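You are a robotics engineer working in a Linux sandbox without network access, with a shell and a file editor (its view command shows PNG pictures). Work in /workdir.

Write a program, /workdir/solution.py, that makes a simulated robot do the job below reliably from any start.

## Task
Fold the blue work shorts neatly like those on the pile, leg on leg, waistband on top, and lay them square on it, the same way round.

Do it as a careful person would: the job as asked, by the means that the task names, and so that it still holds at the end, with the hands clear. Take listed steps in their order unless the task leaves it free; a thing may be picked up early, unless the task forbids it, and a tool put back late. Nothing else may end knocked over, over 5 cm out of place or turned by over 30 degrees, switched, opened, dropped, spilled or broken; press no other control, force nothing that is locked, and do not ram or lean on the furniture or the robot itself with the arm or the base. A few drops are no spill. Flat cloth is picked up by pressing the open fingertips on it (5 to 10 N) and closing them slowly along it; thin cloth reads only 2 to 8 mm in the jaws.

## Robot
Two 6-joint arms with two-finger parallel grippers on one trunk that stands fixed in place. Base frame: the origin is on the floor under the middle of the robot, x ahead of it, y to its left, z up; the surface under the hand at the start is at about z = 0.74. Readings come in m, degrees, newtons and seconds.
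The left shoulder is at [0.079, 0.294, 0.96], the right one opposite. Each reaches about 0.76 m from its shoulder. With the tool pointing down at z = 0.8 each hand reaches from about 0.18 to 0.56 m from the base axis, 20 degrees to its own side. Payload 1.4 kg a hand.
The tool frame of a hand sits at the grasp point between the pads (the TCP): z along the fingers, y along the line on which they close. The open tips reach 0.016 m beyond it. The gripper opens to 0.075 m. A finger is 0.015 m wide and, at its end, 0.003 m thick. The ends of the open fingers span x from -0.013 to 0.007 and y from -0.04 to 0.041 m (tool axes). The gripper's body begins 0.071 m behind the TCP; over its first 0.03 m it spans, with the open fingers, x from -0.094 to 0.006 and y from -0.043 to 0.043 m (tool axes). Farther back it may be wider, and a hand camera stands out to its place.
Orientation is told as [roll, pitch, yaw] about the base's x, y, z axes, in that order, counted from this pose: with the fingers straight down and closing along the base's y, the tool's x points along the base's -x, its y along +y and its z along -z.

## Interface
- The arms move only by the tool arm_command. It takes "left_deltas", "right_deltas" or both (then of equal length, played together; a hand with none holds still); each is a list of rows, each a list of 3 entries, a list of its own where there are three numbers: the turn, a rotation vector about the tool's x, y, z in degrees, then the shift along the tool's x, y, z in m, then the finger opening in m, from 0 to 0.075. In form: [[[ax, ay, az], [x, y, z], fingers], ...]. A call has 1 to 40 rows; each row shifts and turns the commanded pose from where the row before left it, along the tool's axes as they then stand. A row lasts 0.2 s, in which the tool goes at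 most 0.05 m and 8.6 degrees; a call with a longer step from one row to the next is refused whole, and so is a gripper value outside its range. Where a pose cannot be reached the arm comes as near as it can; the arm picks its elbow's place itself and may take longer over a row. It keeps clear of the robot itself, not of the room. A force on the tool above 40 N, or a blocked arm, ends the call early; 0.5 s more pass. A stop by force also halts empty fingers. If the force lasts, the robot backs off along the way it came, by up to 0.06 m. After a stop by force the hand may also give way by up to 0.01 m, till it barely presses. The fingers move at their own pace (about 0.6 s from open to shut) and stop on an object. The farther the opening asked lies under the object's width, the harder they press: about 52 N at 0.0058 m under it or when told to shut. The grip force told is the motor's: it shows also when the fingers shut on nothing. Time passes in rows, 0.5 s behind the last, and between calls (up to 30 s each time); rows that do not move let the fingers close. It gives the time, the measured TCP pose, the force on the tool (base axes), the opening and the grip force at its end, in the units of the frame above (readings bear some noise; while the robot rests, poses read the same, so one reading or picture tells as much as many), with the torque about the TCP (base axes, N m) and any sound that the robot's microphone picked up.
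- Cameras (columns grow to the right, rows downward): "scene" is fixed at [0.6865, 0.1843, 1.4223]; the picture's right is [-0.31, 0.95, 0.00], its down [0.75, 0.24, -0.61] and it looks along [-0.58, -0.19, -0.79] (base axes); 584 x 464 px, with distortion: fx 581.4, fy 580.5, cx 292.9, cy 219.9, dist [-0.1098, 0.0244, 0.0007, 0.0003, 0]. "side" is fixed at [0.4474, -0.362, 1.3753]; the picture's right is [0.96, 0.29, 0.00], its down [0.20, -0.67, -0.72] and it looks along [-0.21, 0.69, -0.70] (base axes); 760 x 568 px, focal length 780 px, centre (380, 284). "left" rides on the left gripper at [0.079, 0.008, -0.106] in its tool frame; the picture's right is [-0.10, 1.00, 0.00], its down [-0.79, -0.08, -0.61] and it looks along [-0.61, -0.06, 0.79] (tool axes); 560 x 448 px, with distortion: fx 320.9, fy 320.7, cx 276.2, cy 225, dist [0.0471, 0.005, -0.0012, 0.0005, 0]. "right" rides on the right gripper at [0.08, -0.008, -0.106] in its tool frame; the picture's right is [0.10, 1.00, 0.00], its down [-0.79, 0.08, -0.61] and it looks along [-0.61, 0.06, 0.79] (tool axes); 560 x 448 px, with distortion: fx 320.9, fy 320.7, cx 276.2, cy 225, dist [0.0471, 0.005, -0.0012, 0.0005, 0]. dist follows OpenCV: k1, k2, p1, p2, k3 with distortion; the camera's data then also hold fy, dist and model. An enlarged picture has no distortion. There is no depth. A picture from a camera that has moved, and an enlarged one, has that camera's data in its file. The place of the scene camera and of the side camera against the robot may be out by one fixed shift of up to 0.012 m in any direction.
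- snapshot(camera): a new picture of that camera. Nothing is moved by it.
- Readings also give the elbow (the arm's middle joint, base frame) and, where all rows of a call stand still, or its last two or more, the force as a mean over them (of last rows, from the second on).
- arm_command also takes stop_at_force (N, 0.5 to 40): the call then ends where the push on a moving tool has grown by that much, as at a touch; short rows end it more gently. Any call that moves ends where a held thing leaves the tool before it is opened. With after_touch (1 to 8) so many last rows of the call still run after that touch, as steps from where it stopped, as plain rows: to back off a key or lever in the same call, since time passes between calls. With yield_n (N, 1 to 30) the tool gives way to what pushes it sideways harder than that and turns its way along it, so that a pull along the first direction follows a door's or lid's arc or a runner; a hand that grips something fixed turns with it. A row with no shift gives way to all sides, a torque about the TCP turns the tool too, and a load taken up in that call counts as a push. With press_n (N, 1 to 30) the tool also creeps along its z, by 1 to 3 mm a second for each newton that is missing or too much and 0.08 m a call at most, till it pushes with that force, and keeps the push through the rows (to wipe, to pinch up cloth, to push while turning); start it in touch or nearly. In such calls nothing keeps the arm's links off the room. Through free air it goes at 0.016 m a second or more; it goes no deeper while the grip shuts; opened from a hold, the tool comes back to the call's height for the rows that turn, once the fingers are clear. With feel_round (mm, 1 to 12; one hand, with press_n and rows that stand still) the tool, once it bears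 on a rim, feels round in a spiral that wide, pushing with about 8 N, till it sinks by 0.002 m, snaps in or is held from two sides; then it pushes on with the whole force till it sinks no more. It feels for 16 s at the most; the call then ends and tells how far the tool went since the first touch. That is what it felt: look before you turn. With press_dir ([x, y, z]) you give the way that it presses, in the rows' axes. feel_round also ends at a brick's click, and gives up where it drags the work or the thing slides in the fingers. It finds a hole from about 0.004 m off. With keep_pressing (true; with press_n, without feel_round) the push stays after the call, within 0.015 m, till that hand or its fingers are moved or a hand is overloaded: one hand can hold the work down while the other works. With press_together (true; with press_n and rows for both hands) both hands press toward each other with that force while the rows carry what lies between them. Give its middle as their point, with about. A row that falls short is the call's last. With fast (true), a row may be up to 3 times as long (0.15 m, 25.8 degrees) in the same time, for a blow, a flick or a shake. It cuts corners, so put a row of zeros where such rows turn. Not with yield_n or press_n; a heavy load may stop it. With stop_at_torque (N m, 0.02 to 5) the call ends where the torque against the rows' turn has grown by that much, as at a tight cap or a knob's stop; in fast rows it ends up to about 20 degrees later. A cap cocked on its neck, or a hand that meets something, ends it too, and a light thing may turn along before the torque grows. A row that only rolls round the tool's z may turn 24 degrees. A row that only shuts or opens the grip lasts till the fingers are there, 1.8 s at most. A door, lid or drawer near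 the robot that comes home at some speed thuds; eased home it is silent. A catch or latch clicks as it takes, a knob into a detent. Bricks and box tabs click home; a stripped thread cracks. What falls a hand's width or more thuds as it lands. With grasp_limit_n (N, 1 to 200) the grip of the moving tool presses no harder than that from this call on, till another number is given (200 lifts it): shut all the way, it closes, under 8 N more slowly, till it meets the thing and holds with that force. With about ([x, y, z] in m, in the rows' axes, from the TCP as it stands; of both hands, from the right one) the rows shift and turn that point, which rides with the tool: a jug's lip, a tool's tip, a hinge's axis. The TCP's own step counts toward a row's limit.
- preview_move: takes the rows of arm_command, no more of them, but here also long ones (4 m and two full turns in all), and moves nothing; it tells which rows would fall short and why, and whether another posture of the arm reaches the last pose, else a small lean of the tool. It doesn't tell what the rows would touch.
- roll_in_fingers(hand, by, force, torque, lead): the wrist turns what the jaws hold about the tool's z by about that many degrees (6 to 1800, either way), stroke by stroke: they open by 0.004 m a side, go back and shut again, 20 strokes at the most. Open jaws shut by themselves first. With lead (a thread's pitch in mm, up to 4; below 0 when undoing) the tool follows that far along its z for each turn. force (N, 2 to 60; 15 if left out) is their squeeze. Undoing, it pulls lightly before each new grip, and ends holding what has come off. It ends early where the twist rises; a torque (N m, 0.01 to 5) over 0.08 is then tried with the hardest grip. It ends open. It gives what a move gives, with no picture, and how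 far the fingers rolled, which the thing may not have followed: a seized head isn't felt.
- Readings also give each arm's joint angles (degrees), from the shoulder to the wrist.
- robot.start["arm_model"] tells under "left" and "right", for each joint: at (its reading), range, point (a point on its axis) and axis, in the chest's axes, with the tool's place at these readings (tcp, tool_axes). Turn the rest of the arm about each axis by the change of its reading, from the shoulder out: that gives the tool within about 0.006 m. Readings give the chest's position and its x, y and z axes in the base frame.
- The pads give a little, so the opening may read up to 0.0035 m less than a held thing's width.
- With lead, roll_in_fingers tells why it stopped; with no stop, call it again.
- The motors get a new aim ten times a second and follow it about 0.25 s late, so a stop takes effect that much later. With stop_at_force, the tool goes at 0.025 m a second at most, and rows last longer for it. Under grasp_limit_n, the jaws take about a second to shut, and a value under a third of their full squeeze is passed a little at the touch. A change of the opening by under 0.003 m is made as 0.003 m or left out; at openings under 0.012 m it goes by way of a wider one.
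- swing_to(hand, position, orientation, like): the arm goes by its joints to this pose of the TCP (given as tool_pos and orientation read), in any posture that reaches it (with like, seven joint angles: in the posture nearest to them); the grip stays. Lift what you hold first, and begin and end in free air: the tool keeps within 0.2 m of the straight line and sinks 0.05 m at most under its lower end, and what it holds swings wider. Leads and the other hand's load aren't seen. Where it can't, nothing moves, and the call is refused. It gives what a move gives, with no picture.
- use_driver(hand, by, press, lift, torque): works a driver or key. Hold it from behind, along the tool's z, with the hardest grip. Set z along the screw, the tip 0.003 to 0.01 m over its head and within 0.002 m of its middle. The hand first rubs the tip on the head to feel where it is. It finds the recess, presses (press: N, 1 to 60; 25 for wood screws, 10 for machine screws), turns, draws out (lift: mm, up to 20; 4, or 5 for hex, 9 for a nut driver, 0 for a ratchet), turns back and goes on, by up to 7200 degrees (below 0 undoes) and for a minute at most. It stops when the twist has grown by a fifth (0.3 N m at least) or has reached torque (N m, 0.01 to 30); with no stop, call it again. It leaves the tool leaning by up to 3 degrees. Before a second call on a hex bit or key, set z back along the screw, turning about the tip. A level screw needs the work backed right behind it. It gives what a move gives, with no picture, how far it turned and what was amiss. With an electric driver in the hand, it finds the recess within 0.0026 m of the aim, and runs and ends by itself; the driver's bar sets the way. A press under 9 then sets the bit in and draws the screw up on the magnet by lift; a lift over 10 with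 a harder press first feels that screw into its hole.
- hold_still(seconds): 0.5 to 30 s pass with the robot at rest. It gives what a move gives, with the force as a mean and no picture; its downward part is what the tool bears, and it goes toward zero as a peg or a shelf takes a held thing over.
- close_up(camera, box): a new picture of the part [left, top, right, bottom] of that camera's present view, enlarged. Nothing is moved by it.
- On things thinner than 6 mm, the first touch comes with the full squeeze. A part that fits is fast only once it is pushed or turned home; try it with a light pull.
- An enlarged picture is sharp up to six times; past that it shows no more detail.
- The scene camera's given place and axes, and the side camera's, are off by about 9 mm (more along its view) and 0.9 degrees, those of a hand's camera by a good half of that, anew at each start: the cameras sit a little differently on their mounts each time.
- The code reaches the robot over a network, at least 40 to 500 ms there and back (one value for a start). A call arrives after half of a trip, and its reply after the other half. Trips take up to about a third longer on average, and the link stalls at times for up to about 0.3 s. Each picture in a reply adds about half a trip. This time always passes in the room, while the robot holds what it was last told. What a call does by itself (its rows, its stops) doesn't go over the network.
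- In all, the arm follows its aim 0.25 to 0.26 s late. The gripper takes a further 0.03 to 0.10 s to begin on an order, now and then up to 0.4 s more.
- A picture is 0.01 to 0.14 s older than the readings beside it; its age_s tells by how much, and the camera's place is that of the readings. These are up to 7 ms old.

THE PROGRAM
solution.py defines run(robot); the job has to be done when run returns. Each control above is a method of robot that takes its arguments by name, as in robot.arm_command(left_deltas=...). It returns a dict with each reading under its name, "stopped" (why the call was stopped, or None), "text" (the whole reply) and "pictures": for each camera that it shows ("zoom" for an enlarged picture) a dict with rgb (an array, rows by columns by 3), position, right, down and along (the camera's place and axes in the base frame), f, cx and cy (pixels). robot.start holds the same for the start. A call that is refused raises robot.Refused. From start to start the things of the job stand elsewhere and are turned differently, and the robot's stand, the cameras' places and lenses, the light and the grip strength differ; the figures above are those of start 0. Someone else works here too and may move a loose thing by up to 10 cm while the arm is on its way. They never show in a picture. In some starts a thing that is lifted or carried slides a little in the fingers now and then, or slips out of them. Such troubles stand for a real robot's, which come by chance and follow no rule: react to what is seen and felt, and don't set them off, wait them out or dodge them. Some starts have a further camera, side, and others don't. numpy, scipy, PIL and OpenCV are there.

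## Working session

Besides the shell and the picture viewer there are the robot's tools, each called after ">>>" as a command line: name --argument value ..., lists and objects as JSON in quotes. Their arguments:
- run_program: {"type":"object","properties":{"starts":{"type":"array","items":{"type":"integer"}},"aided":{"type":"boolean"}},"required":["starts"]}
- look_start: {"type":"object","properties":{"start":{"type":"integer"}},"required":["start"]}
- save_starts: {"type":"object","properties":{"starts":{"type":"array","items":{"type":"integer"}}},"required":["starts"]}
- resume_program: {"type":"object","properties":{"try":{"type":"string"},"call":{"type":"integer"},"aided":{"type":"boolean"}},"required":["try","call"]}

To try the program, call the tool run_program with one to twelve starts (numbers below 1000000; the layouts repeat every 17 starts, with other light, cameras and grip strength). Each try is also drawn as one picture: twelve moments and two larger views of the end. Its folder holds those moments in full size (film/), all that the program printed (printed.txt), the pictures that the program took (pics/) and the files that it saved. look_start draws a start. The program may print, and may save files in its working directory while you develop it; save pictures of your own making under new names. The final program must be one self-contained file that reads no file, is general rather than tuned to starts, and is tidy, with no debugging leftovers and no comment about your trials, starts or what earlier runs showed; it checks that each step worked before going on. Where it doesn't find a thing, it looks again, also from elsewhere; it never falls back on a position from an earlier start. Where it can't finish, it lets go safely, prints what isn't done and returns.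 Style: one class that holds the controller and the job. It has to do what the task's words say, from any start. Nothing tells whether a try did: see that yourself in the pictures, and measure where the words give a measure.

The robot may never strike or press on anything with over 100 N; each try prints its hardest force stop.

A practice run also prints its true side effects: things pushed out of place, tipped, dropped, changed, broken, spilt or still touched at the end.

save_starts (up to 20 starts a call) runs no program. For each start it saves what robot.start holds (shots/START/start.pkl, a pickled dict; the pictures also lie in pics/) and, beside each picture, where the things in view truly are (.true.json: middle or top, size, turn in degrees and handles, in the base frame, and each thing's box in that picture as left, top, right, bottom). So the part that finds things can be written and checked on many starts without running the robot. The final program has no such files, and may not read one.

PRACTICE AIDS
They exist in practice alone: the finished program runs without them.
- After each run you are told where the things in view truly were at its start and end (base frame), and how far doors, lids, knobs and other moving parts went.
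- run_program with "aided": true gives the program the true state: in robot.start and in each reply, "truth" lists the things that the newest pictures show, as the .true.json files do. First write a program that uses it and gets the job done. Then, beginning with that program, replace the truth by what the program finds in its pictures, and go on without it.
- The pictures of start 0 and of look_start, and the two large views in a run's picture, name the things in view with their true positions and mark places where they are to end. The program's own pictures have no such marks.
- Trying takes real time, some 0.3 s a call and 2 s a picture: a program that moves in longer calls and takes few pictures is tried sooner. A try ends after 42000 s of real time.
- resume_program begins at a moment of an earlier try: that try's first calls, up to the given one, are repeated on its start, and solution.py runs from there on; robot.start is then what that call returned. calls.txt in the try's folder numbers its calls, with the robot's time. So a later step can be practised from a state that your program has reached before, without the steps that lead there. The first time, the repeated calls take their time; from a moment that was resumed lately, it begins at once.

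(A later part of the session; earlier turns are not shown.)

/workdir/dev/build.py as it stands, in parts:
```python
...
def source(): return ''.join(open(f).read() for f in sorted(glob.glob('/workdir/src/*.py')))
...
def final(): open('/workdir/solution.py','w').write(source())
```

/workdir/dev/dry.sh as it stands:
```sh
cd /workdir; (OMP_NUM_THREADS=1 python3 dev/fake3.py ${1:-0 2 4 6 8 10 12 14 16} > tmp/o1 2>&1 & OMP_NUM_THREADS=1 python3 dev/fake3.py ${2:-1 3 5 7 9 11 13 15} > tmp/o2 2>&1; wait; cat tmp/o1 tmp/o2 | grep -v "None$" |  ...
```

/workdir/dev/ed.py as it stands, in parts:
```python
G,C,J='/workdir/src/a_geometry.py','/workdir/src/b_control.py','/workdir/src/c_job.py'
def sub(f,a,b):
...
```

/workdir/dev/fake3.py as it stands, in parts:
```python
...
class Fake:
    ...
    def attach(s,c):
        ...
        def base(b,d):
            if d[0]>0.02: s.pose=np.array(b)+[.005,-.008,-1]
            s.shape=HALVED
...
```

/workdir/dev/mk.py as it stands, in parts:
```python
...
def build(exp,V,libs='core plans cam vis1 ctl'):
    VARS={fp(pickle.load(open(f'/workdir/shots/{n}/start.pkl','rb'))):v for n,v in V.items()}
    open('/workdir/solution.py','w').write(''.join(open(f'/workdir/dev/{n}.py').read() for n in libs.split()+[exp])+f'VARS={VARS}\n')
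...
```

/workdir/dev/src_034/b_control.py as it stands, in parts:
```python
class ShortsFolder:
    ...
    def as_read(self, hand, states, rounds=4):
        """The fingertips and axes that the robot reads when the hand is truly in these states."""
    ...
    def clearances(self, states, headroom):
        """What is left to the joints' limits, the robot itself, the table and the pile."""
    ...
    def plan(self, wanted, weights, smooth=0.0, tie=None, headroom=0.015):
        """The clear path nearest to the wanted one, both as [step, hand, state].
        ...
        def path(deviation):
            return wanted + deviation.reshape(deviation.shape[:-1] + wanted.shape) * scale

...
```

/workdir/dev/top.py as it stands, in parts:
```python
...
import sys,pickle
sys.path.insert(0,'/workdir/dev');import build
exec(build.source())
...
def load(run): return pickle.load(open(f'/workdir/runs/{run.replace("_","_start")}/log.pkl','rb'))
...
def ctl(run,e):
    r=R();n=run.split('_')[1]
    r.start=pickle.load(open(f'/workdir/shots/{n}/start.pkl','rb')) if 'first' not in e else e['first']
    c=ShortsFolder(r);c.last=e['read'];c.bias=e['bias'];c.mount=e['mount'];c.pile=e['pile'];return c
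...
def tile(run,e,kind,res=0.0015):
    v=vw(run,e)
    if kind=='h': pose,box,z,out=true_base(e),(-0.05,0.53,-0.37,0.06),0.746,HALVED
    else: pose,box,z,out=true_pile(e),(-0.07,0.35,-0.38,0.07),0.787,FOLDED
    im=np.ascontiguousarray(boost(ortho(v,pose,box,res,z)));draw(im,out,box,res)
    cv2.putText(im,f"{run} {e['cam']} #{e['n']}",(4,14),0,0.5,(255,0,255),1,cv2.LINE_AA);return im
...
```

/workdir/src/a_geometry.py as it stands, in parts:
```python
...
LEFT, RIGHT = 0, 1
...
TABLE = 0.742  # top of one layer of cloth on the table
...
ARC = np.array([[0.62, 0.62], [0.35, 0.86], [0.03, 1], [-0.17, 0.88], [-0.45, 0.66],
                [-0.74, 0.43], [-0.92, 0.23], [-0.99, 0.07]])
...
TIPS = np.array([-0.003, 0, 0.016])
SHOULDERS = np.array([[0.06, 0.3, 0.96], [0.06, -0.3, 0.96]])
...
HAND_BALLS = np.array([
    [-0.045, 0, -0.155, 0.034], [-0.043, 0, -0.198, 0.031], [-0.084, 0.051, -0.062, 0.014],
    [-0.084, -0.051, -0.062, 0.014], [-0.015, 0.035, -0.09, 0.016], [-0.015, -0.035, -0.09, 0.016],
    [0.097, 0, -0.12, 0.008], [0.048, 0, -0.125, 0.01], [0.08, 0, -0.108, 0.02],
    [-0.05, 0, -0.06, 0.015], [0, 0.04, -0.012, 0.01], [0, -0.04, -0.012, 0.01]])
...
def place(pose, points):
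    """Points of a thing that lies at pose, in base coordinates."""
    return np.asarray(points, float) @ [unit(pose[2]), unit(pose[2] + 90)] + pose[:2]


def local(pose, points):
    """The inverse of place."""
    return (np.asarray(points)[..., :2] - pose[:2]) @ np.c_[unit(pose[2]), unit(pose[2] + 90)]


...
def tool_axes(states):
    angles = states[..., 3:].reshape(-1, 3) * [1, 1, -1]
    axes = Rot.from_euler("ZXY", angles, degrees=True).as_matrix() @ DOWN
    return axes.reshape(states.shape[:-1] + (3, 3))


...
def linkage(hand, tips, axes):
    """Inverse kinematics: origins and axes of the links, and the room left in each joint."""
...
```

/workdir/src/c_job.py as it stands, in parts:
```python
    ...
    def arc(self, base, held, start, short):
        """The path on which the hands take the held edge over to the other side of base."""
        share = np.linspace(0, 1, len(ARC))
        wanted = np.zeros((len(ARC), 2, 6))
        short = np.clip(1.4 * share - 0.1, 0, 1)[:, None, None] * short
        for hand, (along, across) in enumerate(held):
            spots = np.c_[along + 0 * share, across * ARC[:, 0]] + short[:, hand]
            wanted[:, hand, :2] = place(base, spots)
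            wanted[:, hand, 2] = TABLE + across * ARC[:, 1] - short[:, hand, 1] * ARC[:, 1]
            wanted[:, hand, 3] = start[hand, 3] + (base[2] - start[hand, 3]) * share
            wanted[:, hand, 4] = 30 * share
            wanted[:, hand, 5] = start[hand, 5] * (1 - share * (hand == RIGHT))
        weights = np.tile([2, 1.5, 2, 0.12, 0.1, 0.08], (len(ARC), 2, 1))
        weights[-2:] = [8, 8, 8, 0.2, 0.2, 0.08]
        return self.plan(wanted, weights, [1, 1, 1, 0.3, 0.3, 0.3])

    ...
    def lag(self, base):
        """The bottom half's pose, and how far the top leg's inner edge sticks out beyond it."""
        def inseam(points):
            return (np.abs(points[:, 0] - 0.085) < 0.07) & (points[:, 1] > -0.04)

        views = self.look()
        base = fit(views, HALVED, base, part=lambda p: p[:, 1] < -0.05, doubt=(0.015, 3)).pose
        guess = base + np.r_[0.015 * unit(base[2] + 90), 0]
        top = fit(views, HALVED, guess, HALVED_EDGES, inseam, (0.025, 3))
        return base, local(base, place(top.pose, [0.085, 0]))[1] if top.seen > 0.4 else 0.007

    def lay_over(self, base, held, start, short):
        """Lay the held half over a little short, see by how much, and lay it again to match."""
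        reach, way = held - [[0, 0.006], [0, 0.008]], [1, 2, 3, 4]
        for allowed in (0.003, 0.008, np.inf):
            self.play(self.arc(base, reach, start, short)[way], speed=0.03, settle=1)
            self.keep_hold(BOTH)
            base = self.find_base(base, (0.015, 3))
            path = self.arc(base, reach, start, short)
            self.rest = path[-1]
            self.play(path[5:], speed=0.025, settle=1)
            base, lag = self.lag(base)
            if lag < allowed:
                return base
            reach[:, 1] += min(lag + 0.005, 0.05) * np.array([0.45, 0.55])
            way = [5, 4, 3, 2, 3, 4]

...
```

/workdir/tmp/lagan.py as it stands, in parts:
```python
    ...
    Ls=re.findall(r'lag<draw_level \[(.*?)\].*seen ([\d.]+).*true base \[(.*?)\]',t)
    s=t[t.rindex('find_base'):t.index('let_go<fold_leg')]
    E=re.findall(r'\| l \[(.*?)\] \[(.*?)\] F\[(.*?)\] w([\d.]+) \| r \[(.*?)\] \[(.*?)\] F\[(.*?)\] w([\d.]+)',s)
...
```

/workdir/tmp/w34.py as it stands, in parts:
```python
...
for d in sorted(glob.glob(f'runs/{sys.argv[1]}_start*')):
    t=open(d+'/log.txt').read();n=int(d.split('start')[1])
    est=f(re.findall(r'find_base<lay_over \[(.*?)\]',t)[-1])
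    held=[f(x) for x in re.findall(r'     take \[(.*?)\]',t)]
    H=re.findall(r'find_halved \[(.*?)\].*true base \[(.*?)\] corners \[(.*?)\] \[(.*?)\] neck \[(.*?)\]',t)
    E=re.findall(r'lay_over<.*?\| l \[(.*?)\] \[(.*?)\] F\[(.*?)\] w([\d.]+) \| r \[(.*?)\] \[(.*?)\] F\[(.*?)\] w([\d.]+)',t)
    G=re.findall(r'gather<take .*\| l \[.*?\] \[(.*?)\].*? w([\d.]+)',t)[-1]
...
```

View /workdir/tmp/a.png

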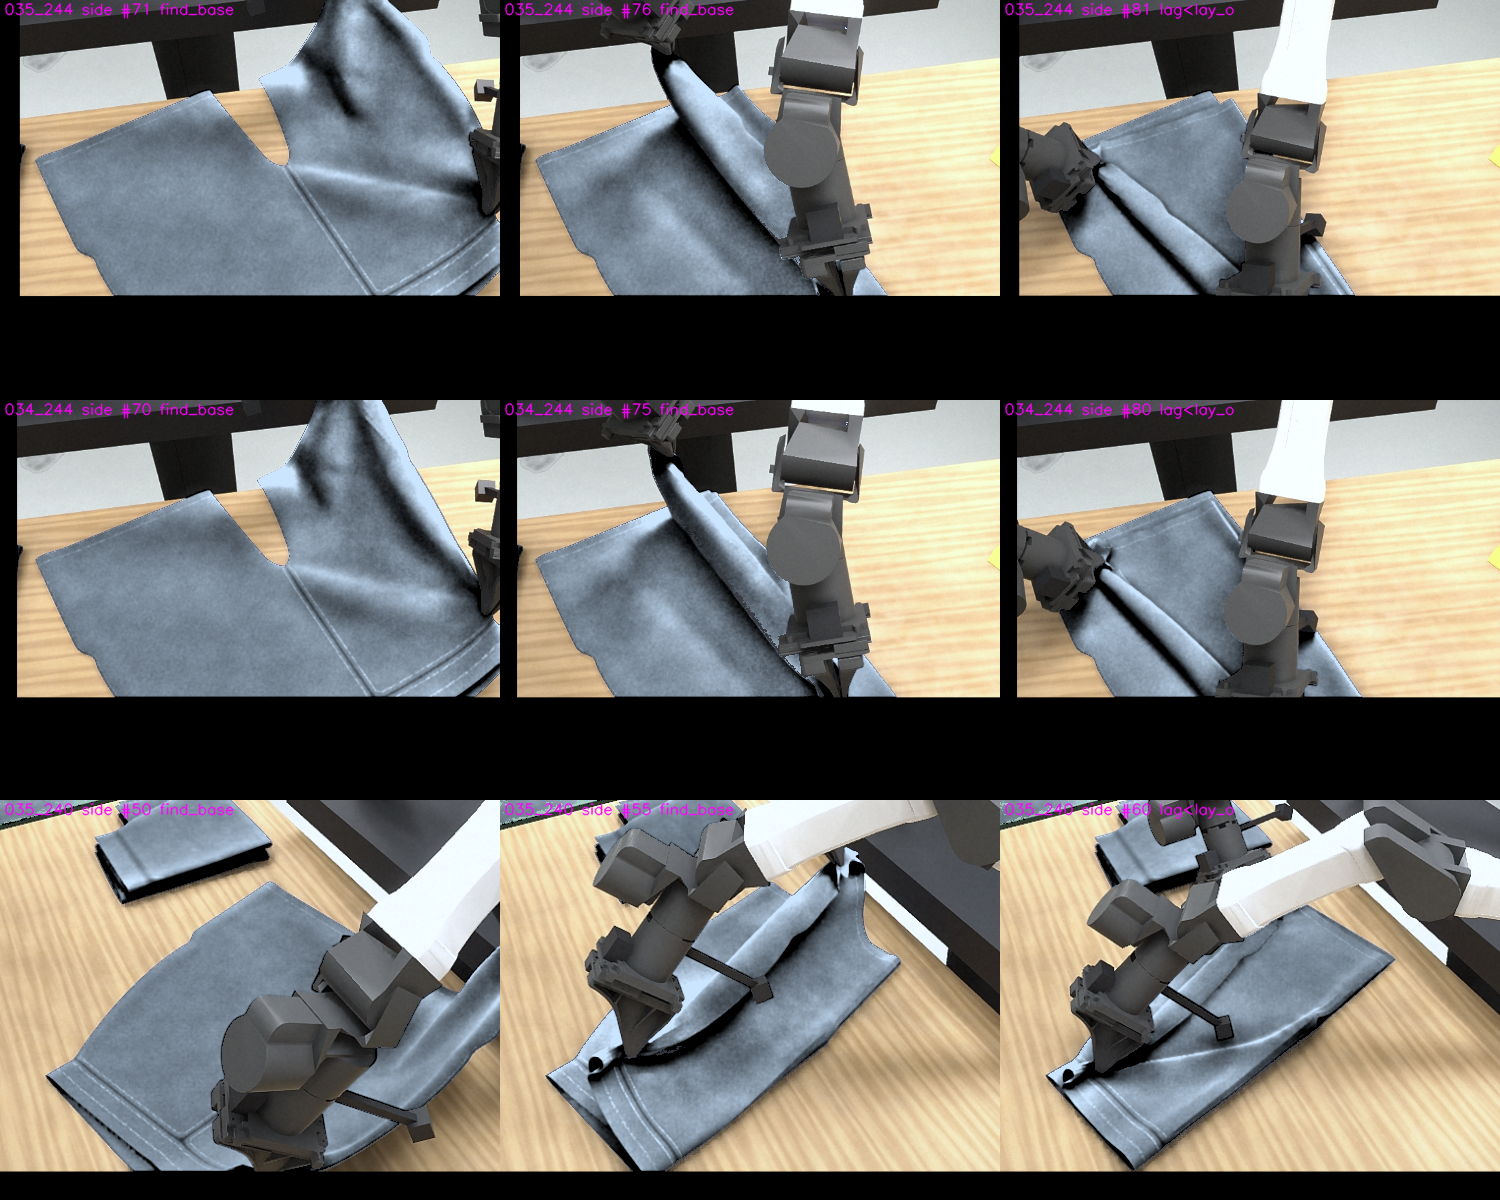

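```bash
cd /workdir; cat > tmp/cam35.py <<'E'
import sys,re,glob,numpy as np
sys.path.insert(0,'dev');import build;exec(build.source())
np.set_printoptions(suppress=True,precision=2,linewidth=220)
f=lambda s:np.array(s.replace(',',' ').split(),float)
rows=[]
for d in sorted(glob.glob('runs/02[4-9]_start*')+glob.glob('runs/03[045]_start*')):
    try:
        t=open(d+'/log.txt').read();n=int(d.split('start')[1])
        H=re.findall(r'find_halved \[(.*?)\].*true base \[(.*?)\] corners \[(.*?)\] \[(.*?)\] neck \[(.*?)\] top ([\d.]+)',t)
        s=t[:t.index('let_go<fold_leg')]
        E=re.findall(r'\| l \[(.*?)\] \[(.*?)\] F\[(.*?)\] w([\d.]+) \| r \[(.*?)\] \[(.*?)\] F\[(.*?)\] w([\d.]+)',s)[-1]
        tb=f(H[0][1]);S=np.r_[f(E[0]),f(E[1])];R=np.r_[f(E[4]),f(E[5])];cam=S[:3]+tool_axes(S)@(HAND_BALLS[8,:3]-TIPS)
        nl=t.count('find_base<lay_over ')
        held=[f(x) for x in re.findall(r'     take \[(.*?)\]',t)]
        rows.append([int(d[5:8]),n,n%17,nl,tb[2],1000*np.linalg.norm(S[:2]-SHOULDERS[0,:2]),S[3]-tb[2],S[4],S[5],1000*(S[2]-TABLE),*(1000*local(tb,cam)),1000*(cam[2]-TABLE-0.02),1000*(local(tb,S)-held[-1])[0],1000*(local(tb,R)-held[0])[0],1000*f(H[1][2])[0],1000*f(H[1][2])[1]+317,1000*f(H[1][3])[0],1000*f(H[1][3])[1]+198,1000*f(H[1][4])[1],1000*(float(H[1][5])-TABLE)])
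    except Exception as e: pass
A=np.array(rows);names='b n L nl head dist yaw roll lean z cu cv cz Lu Ru hemx hemy wx wy neck top'.split()
print(len(A));print(' '.join('%5s'%x for x in names))
for r in A[np.argsort(A[:,6])][np.r_[0:14,len(A)-4:len(A)]]: print(' '.join('%5.0f'%x for x in r))
print('mean',A.mean(0).round(0));print('sd',A.std(0).round(1))
for k in range(15,21): print(names[k],' '.join('%s %.2f'%(names[j],np.corrcoef(A[:,k],A[:,j])[0,1]) for j in range(3,21) if j!=k and abs(np.corrcoef(A[:,k],A[:,j])[0,1])>0.25))
print('worst hemx');
for r in A[np.argsort(-A[:,15])][:10]: print(' '.join('%5.0f'%x for x in r))
E
OMP_NUM_THREADS=1 python3 tmp/cam35.py
```

```text
83
    b     n     L    nl  head  dist   yaw  roll  lean     z    cu    cv    cz    Lu    Ru  hemx  hemy    wx    wy  neck   top
   35   244     6     2    20   683   -52    33    50    25   346   -45    19     8   -11    30    38   475   -13   -23    44
   30   244     6     0    19   668   -44    16    50    16   328   -56    11     1     2    22   -28   475   -11   -18    25
   34   244     6     1    20   669   -40    11    51    23   322   -58    16     3    -4    12     5   471    -2   -12    30
   28   244     6     0    20   662   -38     8    50    16   318   -62    12    -1    -6    14   -14   472    -9   -16    26
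   26   244     6     0    19   664   -34     6    51    21   306   -72    14    -6    -8    28   -23   474   -12   -16    26
   30   247     9     0     7   700   -32    14    49    16   309   -98    14     5    -9     5    -9   463   -18   -23    27
   28   206     2     0    14   685   -31    -1    50    20   316   -74    16    12    -8    19   -15   474    -2   -11    31
   35   253    15     3    14   688   -29    -1    50    19   306   -90    15     4   -13    16     6   470    -6   -13    27
   30   240     2     0    14   684   -29     1    49    16   306   -87    15     6   -10     8    -3   467     0   -10    29
   34   253    15     2    14   679   -28     2    49    18   304   -80    17     3   -14     9    10   471    13    -3    26
   34   247     9     1     6   697   -28    14    49    16   306   -93    14     4   -11     7     8   459     4    -8    32
   34   240     2     1    15   679   -28     4    49    18   311   -82    17     9    -8     8    11   463     8    -5    31
   30   253    15     0    16   679   -28     4    49    18   306   -87    17     5   -15    19    44   474    17    -1    27
   35   247     9     1     7   694   -28    13    49    16   305   -96    14     5   -10    11     4   460     7    -5    32
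   24   230     9     0     7   677   -18    13    48    15   288  -104    16    -4    -2    37   -23   466     3    -8    30
   26   221     0     0     2   664   -18    16    48    16   287  -109    16    -4   -12    16    -2   461     2   -10    32
   25   247     9     0    12   661   -15    16    48    15   291  -107    15     4    -0    27   -10   468    13    -3    31
   25   209     5     0     7   647   -12    21    47    14   299  -168    16    11   -14    50   171   475     3   -28    50
mean [ 29. 233.   8.   0.  16. 680. -26.   6.  49.  16. 302. -93.  16.   4.  -9.  17.   3. 468.   4.  -9.  29.]
sd [ 4.  17.3  5.4  0.8  5.9  9.2  5.3  7.2  0.7  2.1  9.3 14.7  1.4  5.5  3.7  7.6 22.9  5.1  9.6  6.4  3.9]
hemx hemy 0.42 wx 0.52 top 0.44
hemy cv -0.37 Lu 0.32 Ru -0.32 hemx 0.42 wy 0.36 top 0.72
wx yaw -0.28 cu 0.57 cv 0.27 Lu 0.63 hemx 0.52
wy nl 0.26 yaw 0.28 roll -0.25 lean -0.32 z -0.31 Lu 0.41 hemy 0.36 neck 0.90
neck dist 0.38 roll -0.40 z -0.26 Lu 0.31 wy 0.90
top head -0.29 dist -0.26 roll 0.51 Lu 0.28 hemx 0.44 hemy 0.72
worst hemx
   25   209     5     0     7   647   -12    21    47    14   299  -168    16    11   -14    50   171   475     3   -28    50
   24   230     9     0     7   677   -18    13    48    15   288  -104    16    -4    -2    37   -23   466     3    -8    30
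   28   253    15     0    15   678   -26     6    49    19   306   -85    18     7   -17    33    46   475    28    -1    38
   28   214    10     0     7   702   -27    13    49    20   315   -89    18    14    -6    30    -9   474    12    -2    29
   35   244     6     2    20   683   -52    33    50    25   346   -45    19     8   -11    30    38   475   -13   -23    44
   26   244     6     0    19   664   -34     6    51    21   306   -72    14    -6    -8    28   -23   474   -12   -16    26
   34   252    14     1    17   675   -25     4    48    14   309   -74    15    13    -1    28    26   474    24    -0    39
   34   222     1     2    22   690   -27     2    48    15   309   -92    16     9   -15    27    15   474    21    -2    27
   25   247     9     0    12   661   -15    16    48    15   291  -107    15     4    -0    27   -10   468    13    -3    31
   34   250    12     2    18   684   -25     6    48    15   303   -97    16     7   -12    24     5   471    19    -1    28
```

```bash
cd /workdir; grep -E "fit@|joints|tight|fold_leg_on_leg<run" runs/035_start244/log.txt | head -12 | cut -c1-200; cat > tmp/room.py <<'E'
import sys,re,glob
sys.path.insert(0,'/workdir/dev')
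from top import *
f=lambda s:np.array(s.replace(',',' ').split(),float)
out=[]
for d in sorted(glob.glob('runs/03[045]_start*')):
    run=d[5:].replace('_start','_');t=open(d+'/log.txt').read();L=load(run);e=[e for e in L if e['tag'].startswith('find_base')][-1];c=ctl(run,e)
    m=re.findall(r'find_base<fold_leg_on_leg \[(.*?)\] from \[(.*?)\]',t);base=f(m[0][0]);g=f(m[0][1]);g[1]+=0.01;g[2]/=0.8
    held=f(re.findall(r'     take \[(.*?)\]',t)[-1])
    E=re.findall(r'\| l \[(.*?)\] \[(.*?)\] F\[(.*?)\] w([\d.]+) \| r',t[:t.index('let_go<fold_leg')])[-1]
    def room(b):
        s=np.r_[place(b,held*[1,-1]),TABLE,b[2]-25,5,48];return 1000*linkage(LEFT,*c.as_read(LEFT,s)).room[-1]
    def st(b): return 1000*np.linalg.norm(place(b,held*[1,-1])-SHOULDERS[LEFT,:2])
    out.append((f(E[1])[0]-base[2],'%s L%-2d goal %s base %s stretch %.0f %.0f room %3.0f %3.0f yaw %.0f'%(run,int(run[4:])%17,g.round(3),base.round(3),st(g),st(base),room(g),room(base),f(E[1])[0]-base[2])))
np.set_printoptions(suppress=True)
for o in sorted(out): print(o[1])
E
sed -i 's/^out=\[\]/out=[];np.set_printoptions(suppress=True)/' tmp/room.py; OMP_NUM_THREADS=1 python3 tmp/room.py
```

```text
    fit@25 survey<run [0.291 0.089 0.136] from [ 0.268  0.096 -5.   ] seen 1.00 bare 0.00 | true base [0.294 0.09  0.113] corners [0.001 0.317] [0.48  0.194] neck [ 0.481 -0.001] top 0.758
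    fit@25 find_pile<survey [ 0.283 -0.264 -0.328] from [ 0.297 -0.239 -5.   ] seen 0.95 bare 0.00 | [ 0.287 -0.263  0.   ]
    joints [[0.3, -1.0, -0.1, -7.2, 0.7, -4.0], [-0.4, -0.1, -0.2, -0.1, -0.5, -1.5]] mount [[4.7, -0.5, -3.6], [1.9, -2.9, 0.9]]
    fit@36 find<draw_near [0.256 0.077 5.675] from [0.248 0.089 0.136] seen 0.85 bare 0.01 | true base [0.26  0.078 5.596] corners [0.013 0.328] [0.479 0.171] neck [ 0.471 -0.006] top 0.758
    fit@46 find<take_hem [ 0.364  0.003 26.857] from [ 0.281 -0.002  5.675] seen 0.89 bare 0.02 | true base [0.26  0.078 5.596] corners [-0.017  0.206] [0.468 0.189] neck [ 0.472 -0.006] top 0.776
    fit@51 take<take_hem [ 0.364  0.004 27.675] from [ 0.364  0.003 26.857] seen 0.82 bare 0.00 | true base [0.26  0.078 5.596] corners [-0.017  0.206] [0.468 0.189] neck [ 0.472 -0.006] top 0.776
    fit@61 take<take_waist [0.247 0.061 4.995] from [0.256 0.077 5.675] seen 0.83 bare 0.01 | true base [0.26  0.078 5.596] corners [0.068 0.184] [0.467 0.189] neck [ 0.472 -0.006] top 0.788
#67 fold_leg_on_leg<run t=101 w=1054 | l [0.575 0.343 0.835] [-12.  -5.  42.] F[-3. -0. -2.] w0.0042 | r [0.218 0.272 0.928] [99. -2. 58.] F[ 2.  5. -2.] w0.0038 
    fit@71 find_base<fold_leg_on_leg [ 0.221  0.057 20.568] from [ 0.226  0.067 18.4  ] seen 0.95 bare 0.00 | true base [ 0.226  0.057 20.362] corners [0.065 0.204] [0.467 0.156] neck [ 0.48  -0.002] 
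    fit@76 find_base<lay_over [ 0.222  0.056 20.758] from [ 0.221  0.057 20.568] seen 0.77 bare 0.00 | true base [ 0.226  0.057 20.266] corners [ 0.056 -0.093] [ 0.478 -0.059] neck [ 0.479 -0.001] top
    fit@81 lag<lay_over [ 0.224  0.058 19.764] from [ 0.222  0.056 20.758] seen 0.57 bare 0.00 | true base [ 0.227  0.059 20.201] corners [ 0.057 -0.231] [ 0.467 -0.126] neck [ 0.477 -0.027] top 0.792
    fit@81 lag<lay_over [ 0.219  0.073 19.728] from [ 0.219  0.072 19.764] seen 0.36 bare 0.00 | true base [ 0.227  0.059 20.201] corners [ 0.057 -0.231] [ 0.467 -0.126] neck [ 0.477 -0.027] top 0.792
035_244 L6  goal [ 0.226  0.077 23.   ] base [ 0.221  0.057 20.568] stretch 669 678 room  -7 -17 yaw -53
030_244 L6  goal [ 0.226  0.076 23.   ] base [ 0.217  0.063 20.298] stretch 670 673 room  -8 -11 yaw -45
034_244 L6  goal [ 0.226  0.076 23.   ] base [ 0.219  0.06  20.413] stretch 670 676 room  -8 -14 yaw -40
035_253 L15 goal [ 0.2    0.037 18.   ] base [ 0.193  0.019 14.213] stretch 669 683 room  18   4 yaw -29
030_240 L2  goal [ 0.2    0.036 18.   ] base [ 0.194  0.019 14.1  ] stretch 670 684 room  17   3 yaw -29
034_253 L15 goal [ 0.2    0.037 18.   ] base [ 0.192  0.015 14.962] stretch 669 682 room  18   4 yaw -29
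030_247 L9  goal [ 0.2   0.09 10.  ] base [0.211 0.075 3.648] stretch 668 698 room  42  13 yaw -29
034_240 L2  goal [ 0.2    0.036 19.   ] base [ 0.195  0.021 15.201] stretch 668 682 room  18   4 yaw -28
030_253 L15 goal [ 0.2    0.037 19.   ] base [ 0.193  0.017 15.967] stretch 668 680 room  19   6 yaw -28
035_242 L4  goal [ 0.2    0.002 23.   ] base [ 0.204 -0.022 21.413] stretch 670 690 room  11 -11 yaw -27
034_222 L1  goal [ 0.2  0.  23. ] base [ 0.205 -0.027 22.2  ] stretch 670 689 room  29   7 yaw -27
030_252 L14 goal [ 0.2    0.021 21.   ] base [ 0.2    0.001 19.065] stretch 667 683 room  23   6 yaw -27
035_252 L14 goal [ 0.2    0.021 21.   ] base [ 0.199  0.002 18.768] stretch 667 682 room  23   7 yaw -27
034_252 L14 goal [ 0.2    0.021 21.   ] base [ 0.198  0.003 18.721] stretch 667 681 room  23   8 yaw -27
035_241 L3  goal [ 0.2    0.036 19.   ] base [ 0.195  0.017 15.49 ] stretch 667 683 room  33  18 yaw -26
035_234 L13 goal [ 0.2   -0.001 23.   ] base [ 0.213 -0.037 23.44 ] stretch 669 695 room  19 -11 yaw -26
034_234 L13 goal [ 0.2   -0.001 23.   ] base [ 0.213 -0.035 23.399] stretch 669 695 room  19 -10 yaw -26
034_249 L11 goal [ 0.2    0.036 19.   ] base [ 0.193  0.022 15.392] stretch 668 679 room  28  17 yaw -26
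030_249 L11 goal [ 0.2    0.036 19.   ] base [ 0.194  0.021 15.231] stretch 668 681 room  28  15 yaw -26
035_249 L11 goal [ 0.2    0.036 19.   ] base [ 0.194  0.022 15.194] stretch 668 681 room  28  16 yaw -26
030_203 L16 goal [ 0.2    0.037 18.   ] base [ 0.191  0.02  14.153] stretch 669 681 room  24  12 yaw -26
035_240 L2  goal [ 0.2    0.036 19.   ] base [ 0.193  0.021 15.045] stretch 667 680 room  19   6 yaw -26
034_247 L9  goal [ 0.2   0.09 10.  ] base [0.212 0.075 3.79 ] stretch 669 700 room  41  11 yaw -26
030_234 L13 goal [ 0.2   -0.001 23.   ] base [ 0.214 -0.039 23.736] stretch 669 696 room  19 -12 yaw -26
034_250 L12 goal [ 0.2    0.017 21.   ] base [ 0.2   -0.006 18.565] stretch 667 686 room  34  15 yaw -26
030_250 L12 goal [ 0.2    0.016 21.   ] base [ 0.2   -0.005 18.538] stretch 668 686 room  34  15 yaw -26
034_203 L16 goal [ 0.2    0.037 18.   ] base [ 0.195  0.021 14.403] stretch 669 683 room  25  11 yaw -25
030_241 L3  goal [ 0.2    0.036 19.   ] base [ 0.193  0.021 15.274] stretch 669 681 room  32  19 yaw -25
035_247 L9  goal [ 0.2   0.09 10.  ] base [0.211 0.074 4.273] stretch 669 698 room  41  12 yaw -25
035_250 L12 goal [ 0.2    0.017 21.   ] base [ 0.201 -0.007 19.006] stretch 668 687 room  34  14 yaw -25
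030_222 L1  goal [ 0.2  0.  24. ] base [ 0.206 -0.031 23.895] stretch 666 686 room  32  10 yaw -25
035_246 L8  goal [ 0.2    0.053 17.   ] base [ 0.188  0.044 11.879] stretch 667 675 room  32  25 yaw -25
035_222 L1  goal [ 0.2  0.  24. ] base [ 0.203 -0.022 22.675] stretch 666 684 room  32  13 yaw -24
034_241 L3  goal [ 0.2    0.036 18.   ] base [ 0.192  0.016 14.553] stretch 669 682 room  31  18 yaw -24
030_221 L0  goal [ 0.2    0.093 10.   ] base [0.183 0.089 4.063] stretch 668 668 room  29  30 yaw -22
034_221 L0  goal [ 0.2    0.093 10.   ] base [0.183 0.089 4.009] stretch 668 668 room  28  30 yaw -20
```

```bash
cd /workdir; cat > tmp/arcw.py <<'E'
import sys,re,glob
sys.path.insert(0,'/workdir/dev')
from top import *
np.set_printoptions(suppress=True,linewidth=200)
f=lambda s:np.array(s.replace(',',' ').split(),float)
def arc(self, base, held, start, short, yaw, W):
    share = np.linspace(0, 1, len(ARC))
    wanted = np.zeros((len(ARC), 2, 6))
    short = np.clip(1.4 * share - 0.1, 0, 1)[:, None, None] * short
    for hand, (along, across) in enumerate(held):
        spots = np.c_[along + 0 * share, across * ARC[:, 0]] + short[:, hand]
        wanted[:, hand, :2] = place(base, spots)
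        wanted[:, hand, 2] = TABLE + across * ARC[:, 1] - short[:, hand, 1] * ARC[:, 1]
        wanted[:, hand, 3] = start[hand, 3] + (base[2]+(yaw,0)[hand] - start[hand, 3]) * share
        wanted[:, hand, 4] = 30 * share
        wanted[:, hand, 5] = start[hand, 5] * (1 - share * (hand == RIGHT))
    weights = np.tile([2, 1.5, 2, 0.12, 0.1, 0.08], (len(ARC), 2, 1))
    weights[-2:] = [8, 8, 8, 0.2, 0.2, 0.08]
    weights[-2:,LEFT]=W
    return self.plan(wanted, weights, [1, 1, 1, 0.3, 0.3, 0.3]),wanted
for run in sys.argv[1].split(','):
    d='runs/'+run.replace('_','_start');t=open(d+'/log.txt').read();L=load(run);e=[e for e in L if e['tag'].startswith('find_base')][-1];c=ctl(run,e)
    base=f(re.findall(r'find_base<lay_over \[(.*?)\]',t)[0]);h=[f(x) for x in re.findall(r'     take \[(.*?)\]',t)];held=np.array([h[-1],h[0]])-[[0,0.006],[0,0.008]]
    s=t[:t.index('fold_leg_on_leg<run')]
    l=re.findall(r'\| l \[(.*?)\] \[(.*?)\]',s)[-1];r=re.findall(r'\| r \[(.*?)\] \[(.*?)\]',s)[-1];start=np.array([np.r_[f(l[0]),f(l[1])],np.r_[f(r[0]),f(r[1])]])
    out=run
    for du,yaw,W in eval(sys.argv[2]):
        short=np.array([[du,0.011],[-0.012,0.045]])
        P,w=arc(c,base,held,start,short,yaw,W);S=P[-1,0];cam=S[:3]+tool_axes(S)@(HAND_BALLS[8,:3]-TIPS)
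        out+=' | d %3.0f %3.0f z%3.0f a %3.0f %3.0f %3.0f cv %4.0f'%(*(1000*(local(base,S)-local(base,w[-1,0]))),1000*(S[2]-TABLE),S[3]-base[2],S[4],S[5],1000*local(base,cam)[1])
    print(out)
E
OMP_NUM_THREADS=1 python3 tmp/arcw.py 035_244,034_244,035_253,035_240,035_247,035_242,035_234,035_246,034_221,035_222 "[(0.012,0,[8,8,8,.2,.2,.08]),(0.012,-20,[8,8,8,.8,.2,.08]),(0.012,-20,[4,8,6,.8,.2,.08]),(0.008,-20,[4,8,8,.8,.2,.08])]"
```

```text
035_244 | d  -4   4 z 19 a -50  28  49 cv  -42 | d  -5   4 z 19 a -21 -16  50 cv  -93 | d -14   7 z 21 a -23  -3  51 cv  -87 | d -15   8 z 17 a -23  -5  49 cv  -87
034_244 | d  -6   6 z 22 a -41  11  51 cv  -55 | d  -5   4 z 19 a -22 -13  50 cv  -92 | d -14   7 z 21 a -23  -2  51 cv  -89 | d -14   7 z 17 a -23  -3  49 cv  -88
035_253 | d  -3   2 z 16 a -28   5  49 cv  -80 | d  -3   3 z 15 a -24   0  49 cv  -90 | d  -8   3 z 17 a -23   5  49 cv  -91 | d  -8   3 z 14 a -23   4  48 cv  -91
035_240 | d  -2   2 z 15 a -27   5  49 cv  -84 | d  -2   2 z 15 a -23   2  49 cv  -92 | d  -8   3 z 17 a -23   7  49 cv  -92 | d  -7   3 z 14 a -23   6  48 cv  -93
035_247 | d  -3   2 z 16 a -28  14  49 cv  -85 | d  -3   3 z 16 a -24   9  49 cv  -92 | d  -8   2 z 17 a -23  14  49 cv  -95 | d  -8   2 z 15 a -23  13  48 cv  -95
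035_242 | d  -3   3 z 16 a -26  -6  49 cv  -83 | d  -2   3 z 15 a -23  -9  49 cv  -90 | d  -8   5 z 17 a -23  -4  49 cv  -89 | d  -8   5 z 15 a -23  -4  48 cv  -89
035_234 | d  -2   2 z 15 a -26  -5  48 cv  -86 | d  -2   2 z 15 a -23  -7  48 cv  -93 | d  -7   4 z 16 a -23  -3  49 cv  -93 | d  -7   4 z 14 a -23  -3  48 cv  -92
035_246 | d  -1   1 z 13 a -22  12  48 cv -100 | d  -2   2 z 14 a -23  14  48 cv  -99 | d  -5   2 z 14 a -23  16  48 cv -100 | d  -5   2 z 13 a -22  16  47 cv -101
034_221 | d  -1   1 z 13 a -21  15  48 cv -102 | d  -2   1 z 14 a -23  18  48 cv -100 | d  -4   1 z 14 a -22  20  48 cv -102 | d  -5   1 z 13 a -22  20  47 cv -103
035_222 | d  -1   1 z 13 a -23   4  48 cv  -95 | d  -1   2 z 13 a -23   4  48 cv  -96 | d  -5   3 z 15 a -23   7  48 cv  -95 | d  -5   3 z 13 a -23   7  48 cv  -96
```

```bash
cd /workdir; python3 - <<'E'
s=open('tmp/arcw.py').read()
s=s.replace("    print(out)","    print(out)").replace("        out+=","        print(run,yaw,' '.join('%3.0f/%3.0f/%2.0f v%4.0f|'%(p[0,3]-base[2],p[0,4],p[0,5],1000*local(base,p[0,:3]+tool_axes(p[0])@(HAND_BALLS[8,:3]-TIPS))[1]) for p in P), '%.3f'%c.clearances(P,0.015).min())\n        out+=")
open('tmp/arcw2.py','w').write(s)
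E
OMP_NUM_THREADS=1 python3 tmp/arcw2.py 035_244,035_240,035_247,035_234 "[(0.012,0,[8,8,8,.2,.2,.08]),(0.012,-20,[5,8,8,.8,.2,.08])]"
```

```text
035_244 0 -33/ -2/46 v 185| -30/  2/46 v 132| -27/  6/47 v  73| -25/ 10/48 v  37| -25/ 14/50 v  -8| -27/ 18/52 v -48| -33/ 22/55 v -61| -50/ 28/49 v -42| 0.020
035_244 -20 -30/ -5/45 v 178| -28/ -1/46 v 130| -27/  2/47 v  75| -26/  5/48 v  40| -25/  6/50 v  -7| -23/  6/52 v -56| -22/  3/55 v -86| -22/-10/50 v -89| 0.020
035_244 | d  -4   4 z 19 a -50  28  49 cv  -42 | d -12   7 z 18 a -22 -10  50 cv  -89
035_240 0 -37/ -4/36 v 189| -32/  0/37 v 134| -28/  4/38 v  72| -25/  7/39 v  33| -22/  9/42 v -17| -21/ 10/46 v -64| -22/ 10/51 v -87| -27/  5/49 v -84| 0.019
035_240 -20 -34/ -4/36 v 184| -32/  0/36 v 134| -30/  4/37 v  77| -28/  7/39 v  40| -26/  9/41 v  -8| -25/ 10/45 v -56| -23/ 10/50 v -85| -23/  3/48 v -92| 0.020
035_240 | d  -2   2 z 15 a -27   5  49 cv  -84 | d  -6   3 z 15 a -23   3  48 cv  -92
035_247 0 -27/ -3/43 v 170| -24/  1/43 v 117| -21/  5/43 v  58| -19/  9/43 v  20| -18/ 12/45 v -27| -18/ 14/48 v -72| -20/ 16/51 v -93| -28/ 14/49 v -85| 0.020
035_247 -20 -25/ -3/43 v 165| -24/  1/42 v 117| -23/  5/42 v  63| -23/  8/43 v  29| -22/ 11/44 v -17| -22/ 14/47 v -63| -21/ 14/50 v -90| -24/ 10/49 v -93| 0.020
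035_247 | d  -3   2 z 16 a -28  14  49 cv  -85 | d  -7   3 z 15 a -24  10  49 cv  -93
035_234 0 -42/ -5/35 v 200| -37/ -1/36 v 144| -32/  2/37 v  81| -28/  4/39 v  40| -25/  6/42 v -11| -23/  6/46 v -60| -23/  4/52 v -86| -26/ -5/48 v -86| 0.020
035_234 -20 -39/ -5/35 v 196| -37/ -1/35 v 144| -34/  2/37 v  85| -31/  4/39 v  48| -29/  6/42 v  -2| -26/  6/46 v -52| -24/  4/51 v -84| -23/ -5/48 v -92| 0.020
035_234 | d  -2   2 z 15 a -26  -5  48 cv  -86 | d  -5   4 z 14 a -23  -5  48 cv  -92
```

```bash
cd /workdir; cp -r src dev/src_035; python3 - <<'E'
p='src/c_job.py';s=open(p).read()
def rep(a,b):
    global s
    assert s.count(a)==1,a
    s=s.replace(a,b)
rep('''        short = np.clip(1.4 * share - 0.1, 0, 1)[:, None, None] * short
''','''        short = np.clip(1.4 * share - 0.1, 0, 1)[:, None, None] * short
        # The left hand ends turned just so far that its camera stays off the fold.
        turn = base[2] + np.array([-20, 0]) - start[:, 3]
''')
rep('start[hand, 3] + (base[2] - start[hand, 3]) * share','start[hand, 3] + turn[hand] * share')
rep('weights[-2:] = [8, 8, 8, 0.2, 0.2, 0.08]','weights[-2:] = [[5, 8, 8, 0.8, 0.2, 0.08], [8, 8, 8, 0.2, 0.2, 0.08]]')
rep('inseam, (0.025, 3))','inseam, (0.035, 3))')
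rep('if top.seen > 0.4 else 0.007','if top.seen > 0.4 else 0')
rep('(0.003, 0.008, np.inf)','(0.003, 0.012, np.inf)')
open(p,'w').write(s)
E
python3 -c "import sys;sys.path.insert(0,'dev');from build import *;final()"; awk 'length>100' solution.py | wc -l; cp solution.py dev/solution_036.py; cp -r src dev/src_036; md5sum solution.py; time bash dev/dry.sh
```

```text
0
744091e7d8626dbe7124510888a43ad1  solution.py
Traceback (most recent call last): File "/workdir/dev/fake3.py", line 59, in <module> t=time.time();f=Fake(int(n));ns['run'](f) ~~~~~~~~~^^^ File "solution", line 1117, in run File "solution", line 1106, in run File "solution", line 1088, in persist File "solution", line 893, in fold_leg_on_leg File "solution", line 812, in take_hem File "solution", line 625, in slide File "solution", line 603, in touch File "solution", line 595, in press File "solution", line 542, in send File "/workdir/dev/fake3.py", line 39, in arm_command k=HANDS.index(h);s.t.last=s.c.last=o;s.err.append((s.t.now()-s.c.now())[k]);o[h+'_tool_pos'][2]+=0.744-s.t.now()[k,2] ^^^ AttributeError: 'Fake' object has no attribute 'c' Traceback (most recent call last): File "/workdir/dev/fake3.py", line 59, in <module> t=time.time();f=Fake(int(n));ns['run'](f) ~~~~~~~~~^^^ File "solution", line 1117, in run File "solution", line 1106, in run File "solution", line 1088, in persist File "solution", line 893, in fold_leg_on_leg File "solution", line 814, in take_hem File "solution", line 779, in take File "solution", line 603, in touch File "solution", line 595, in press File "solution", line 542, in send File "/workdir/dev/fake3.py", line 39, in arm_command k=HANDS.index(h);s.t.last=s.c.last=o;s.err.append((s.t.now()-s.c.now())[k]);o[h+'_tool_pos'][2]+=0.744-s.t.now()[k,2] ^^^ AttributeError: 'Fake' object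 has no attribute 'c' 
real	0m7.853s
user	0m13.089s
sys	0m0.691s
```

```bash
cd /workdir; sed -n 52,66p dev/fake3.py | cut -c1-330
```

```text
        if s.shape is not None: im[hit(s.shape,s.pose,TABLE)]=(70,90,135)
        for z in(.744,.755,.767): im[hit(FOLDED,s.pile,z)]=(70,90,135)
        im[(on_level(v,rays,.85)[0][:,0]<0.15).reshape(H,W)&(v.centre[2]>.85)|~down.reshape(H,W)]=70
        if camera in HANDS: im[200:,:200]=im[200:,360:]=im[330:]=200
        p['rgb']=im;return dict(pictures={camera:p})
os.makedirs('/workdir/tmp/f%s'%sys.argv[1],exist_ok=True);os.chdir('/workdir/tmp/f%s'%sys.argv[1])
for n in sys.argv[1:]:
    t=time.time();f=Fake(int(n));ns['run'](f)
    print(n,'cpu %.0f'%(time.time()-t),'tip err',np.abs(np.array(f.err or [[0]*6])).max(0)*[1e3,1e3,1e3,1,1,1],'pile err',f.c.pile-f.pile if f.c.pile is not None else None)
    print(''.join(l[:190].rstrip()+'\n' for l in open('log.txt') if (len(sys.argv)==2 or 'tight' in l or 'landing' in l)),end='')
```

```bash
cd /workdir; python3 - <<'E'
s=open('dev/fake3.py').read()
s=s.replace("f=Fake(int(n));ns['run'](f)","f=Fake(int(n))\n    if 'Spy' in ns: ns['run'](f)\n    else: open('log.txt','w');c=ns['ShortsFolder'](f);f.attach(c);c.run()")
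open('dev/fake3.py','w').write(s)
E
time bash dev/dry.sh; md5sum solution.py
```

```text
0 cpu 24 
2 cpu 23 
4 cpu 14 
6 cpu 18 
8 cpu 16 
10 cpu 17 
12 cpu 15 
14 cpu 19 
16 cpu 16 
1 cpu 25 
3 cpu 21 
5 cpu 16 
7 cpu 16 
9 cpu 17 
11 cpu 16 
13 cpu 18 
15 cpu 20 
744091e7d8626dbe7124510888a43ad1  solution.py
real	2m42.502s
user	5m4.915s
sys	0m1.763s
```

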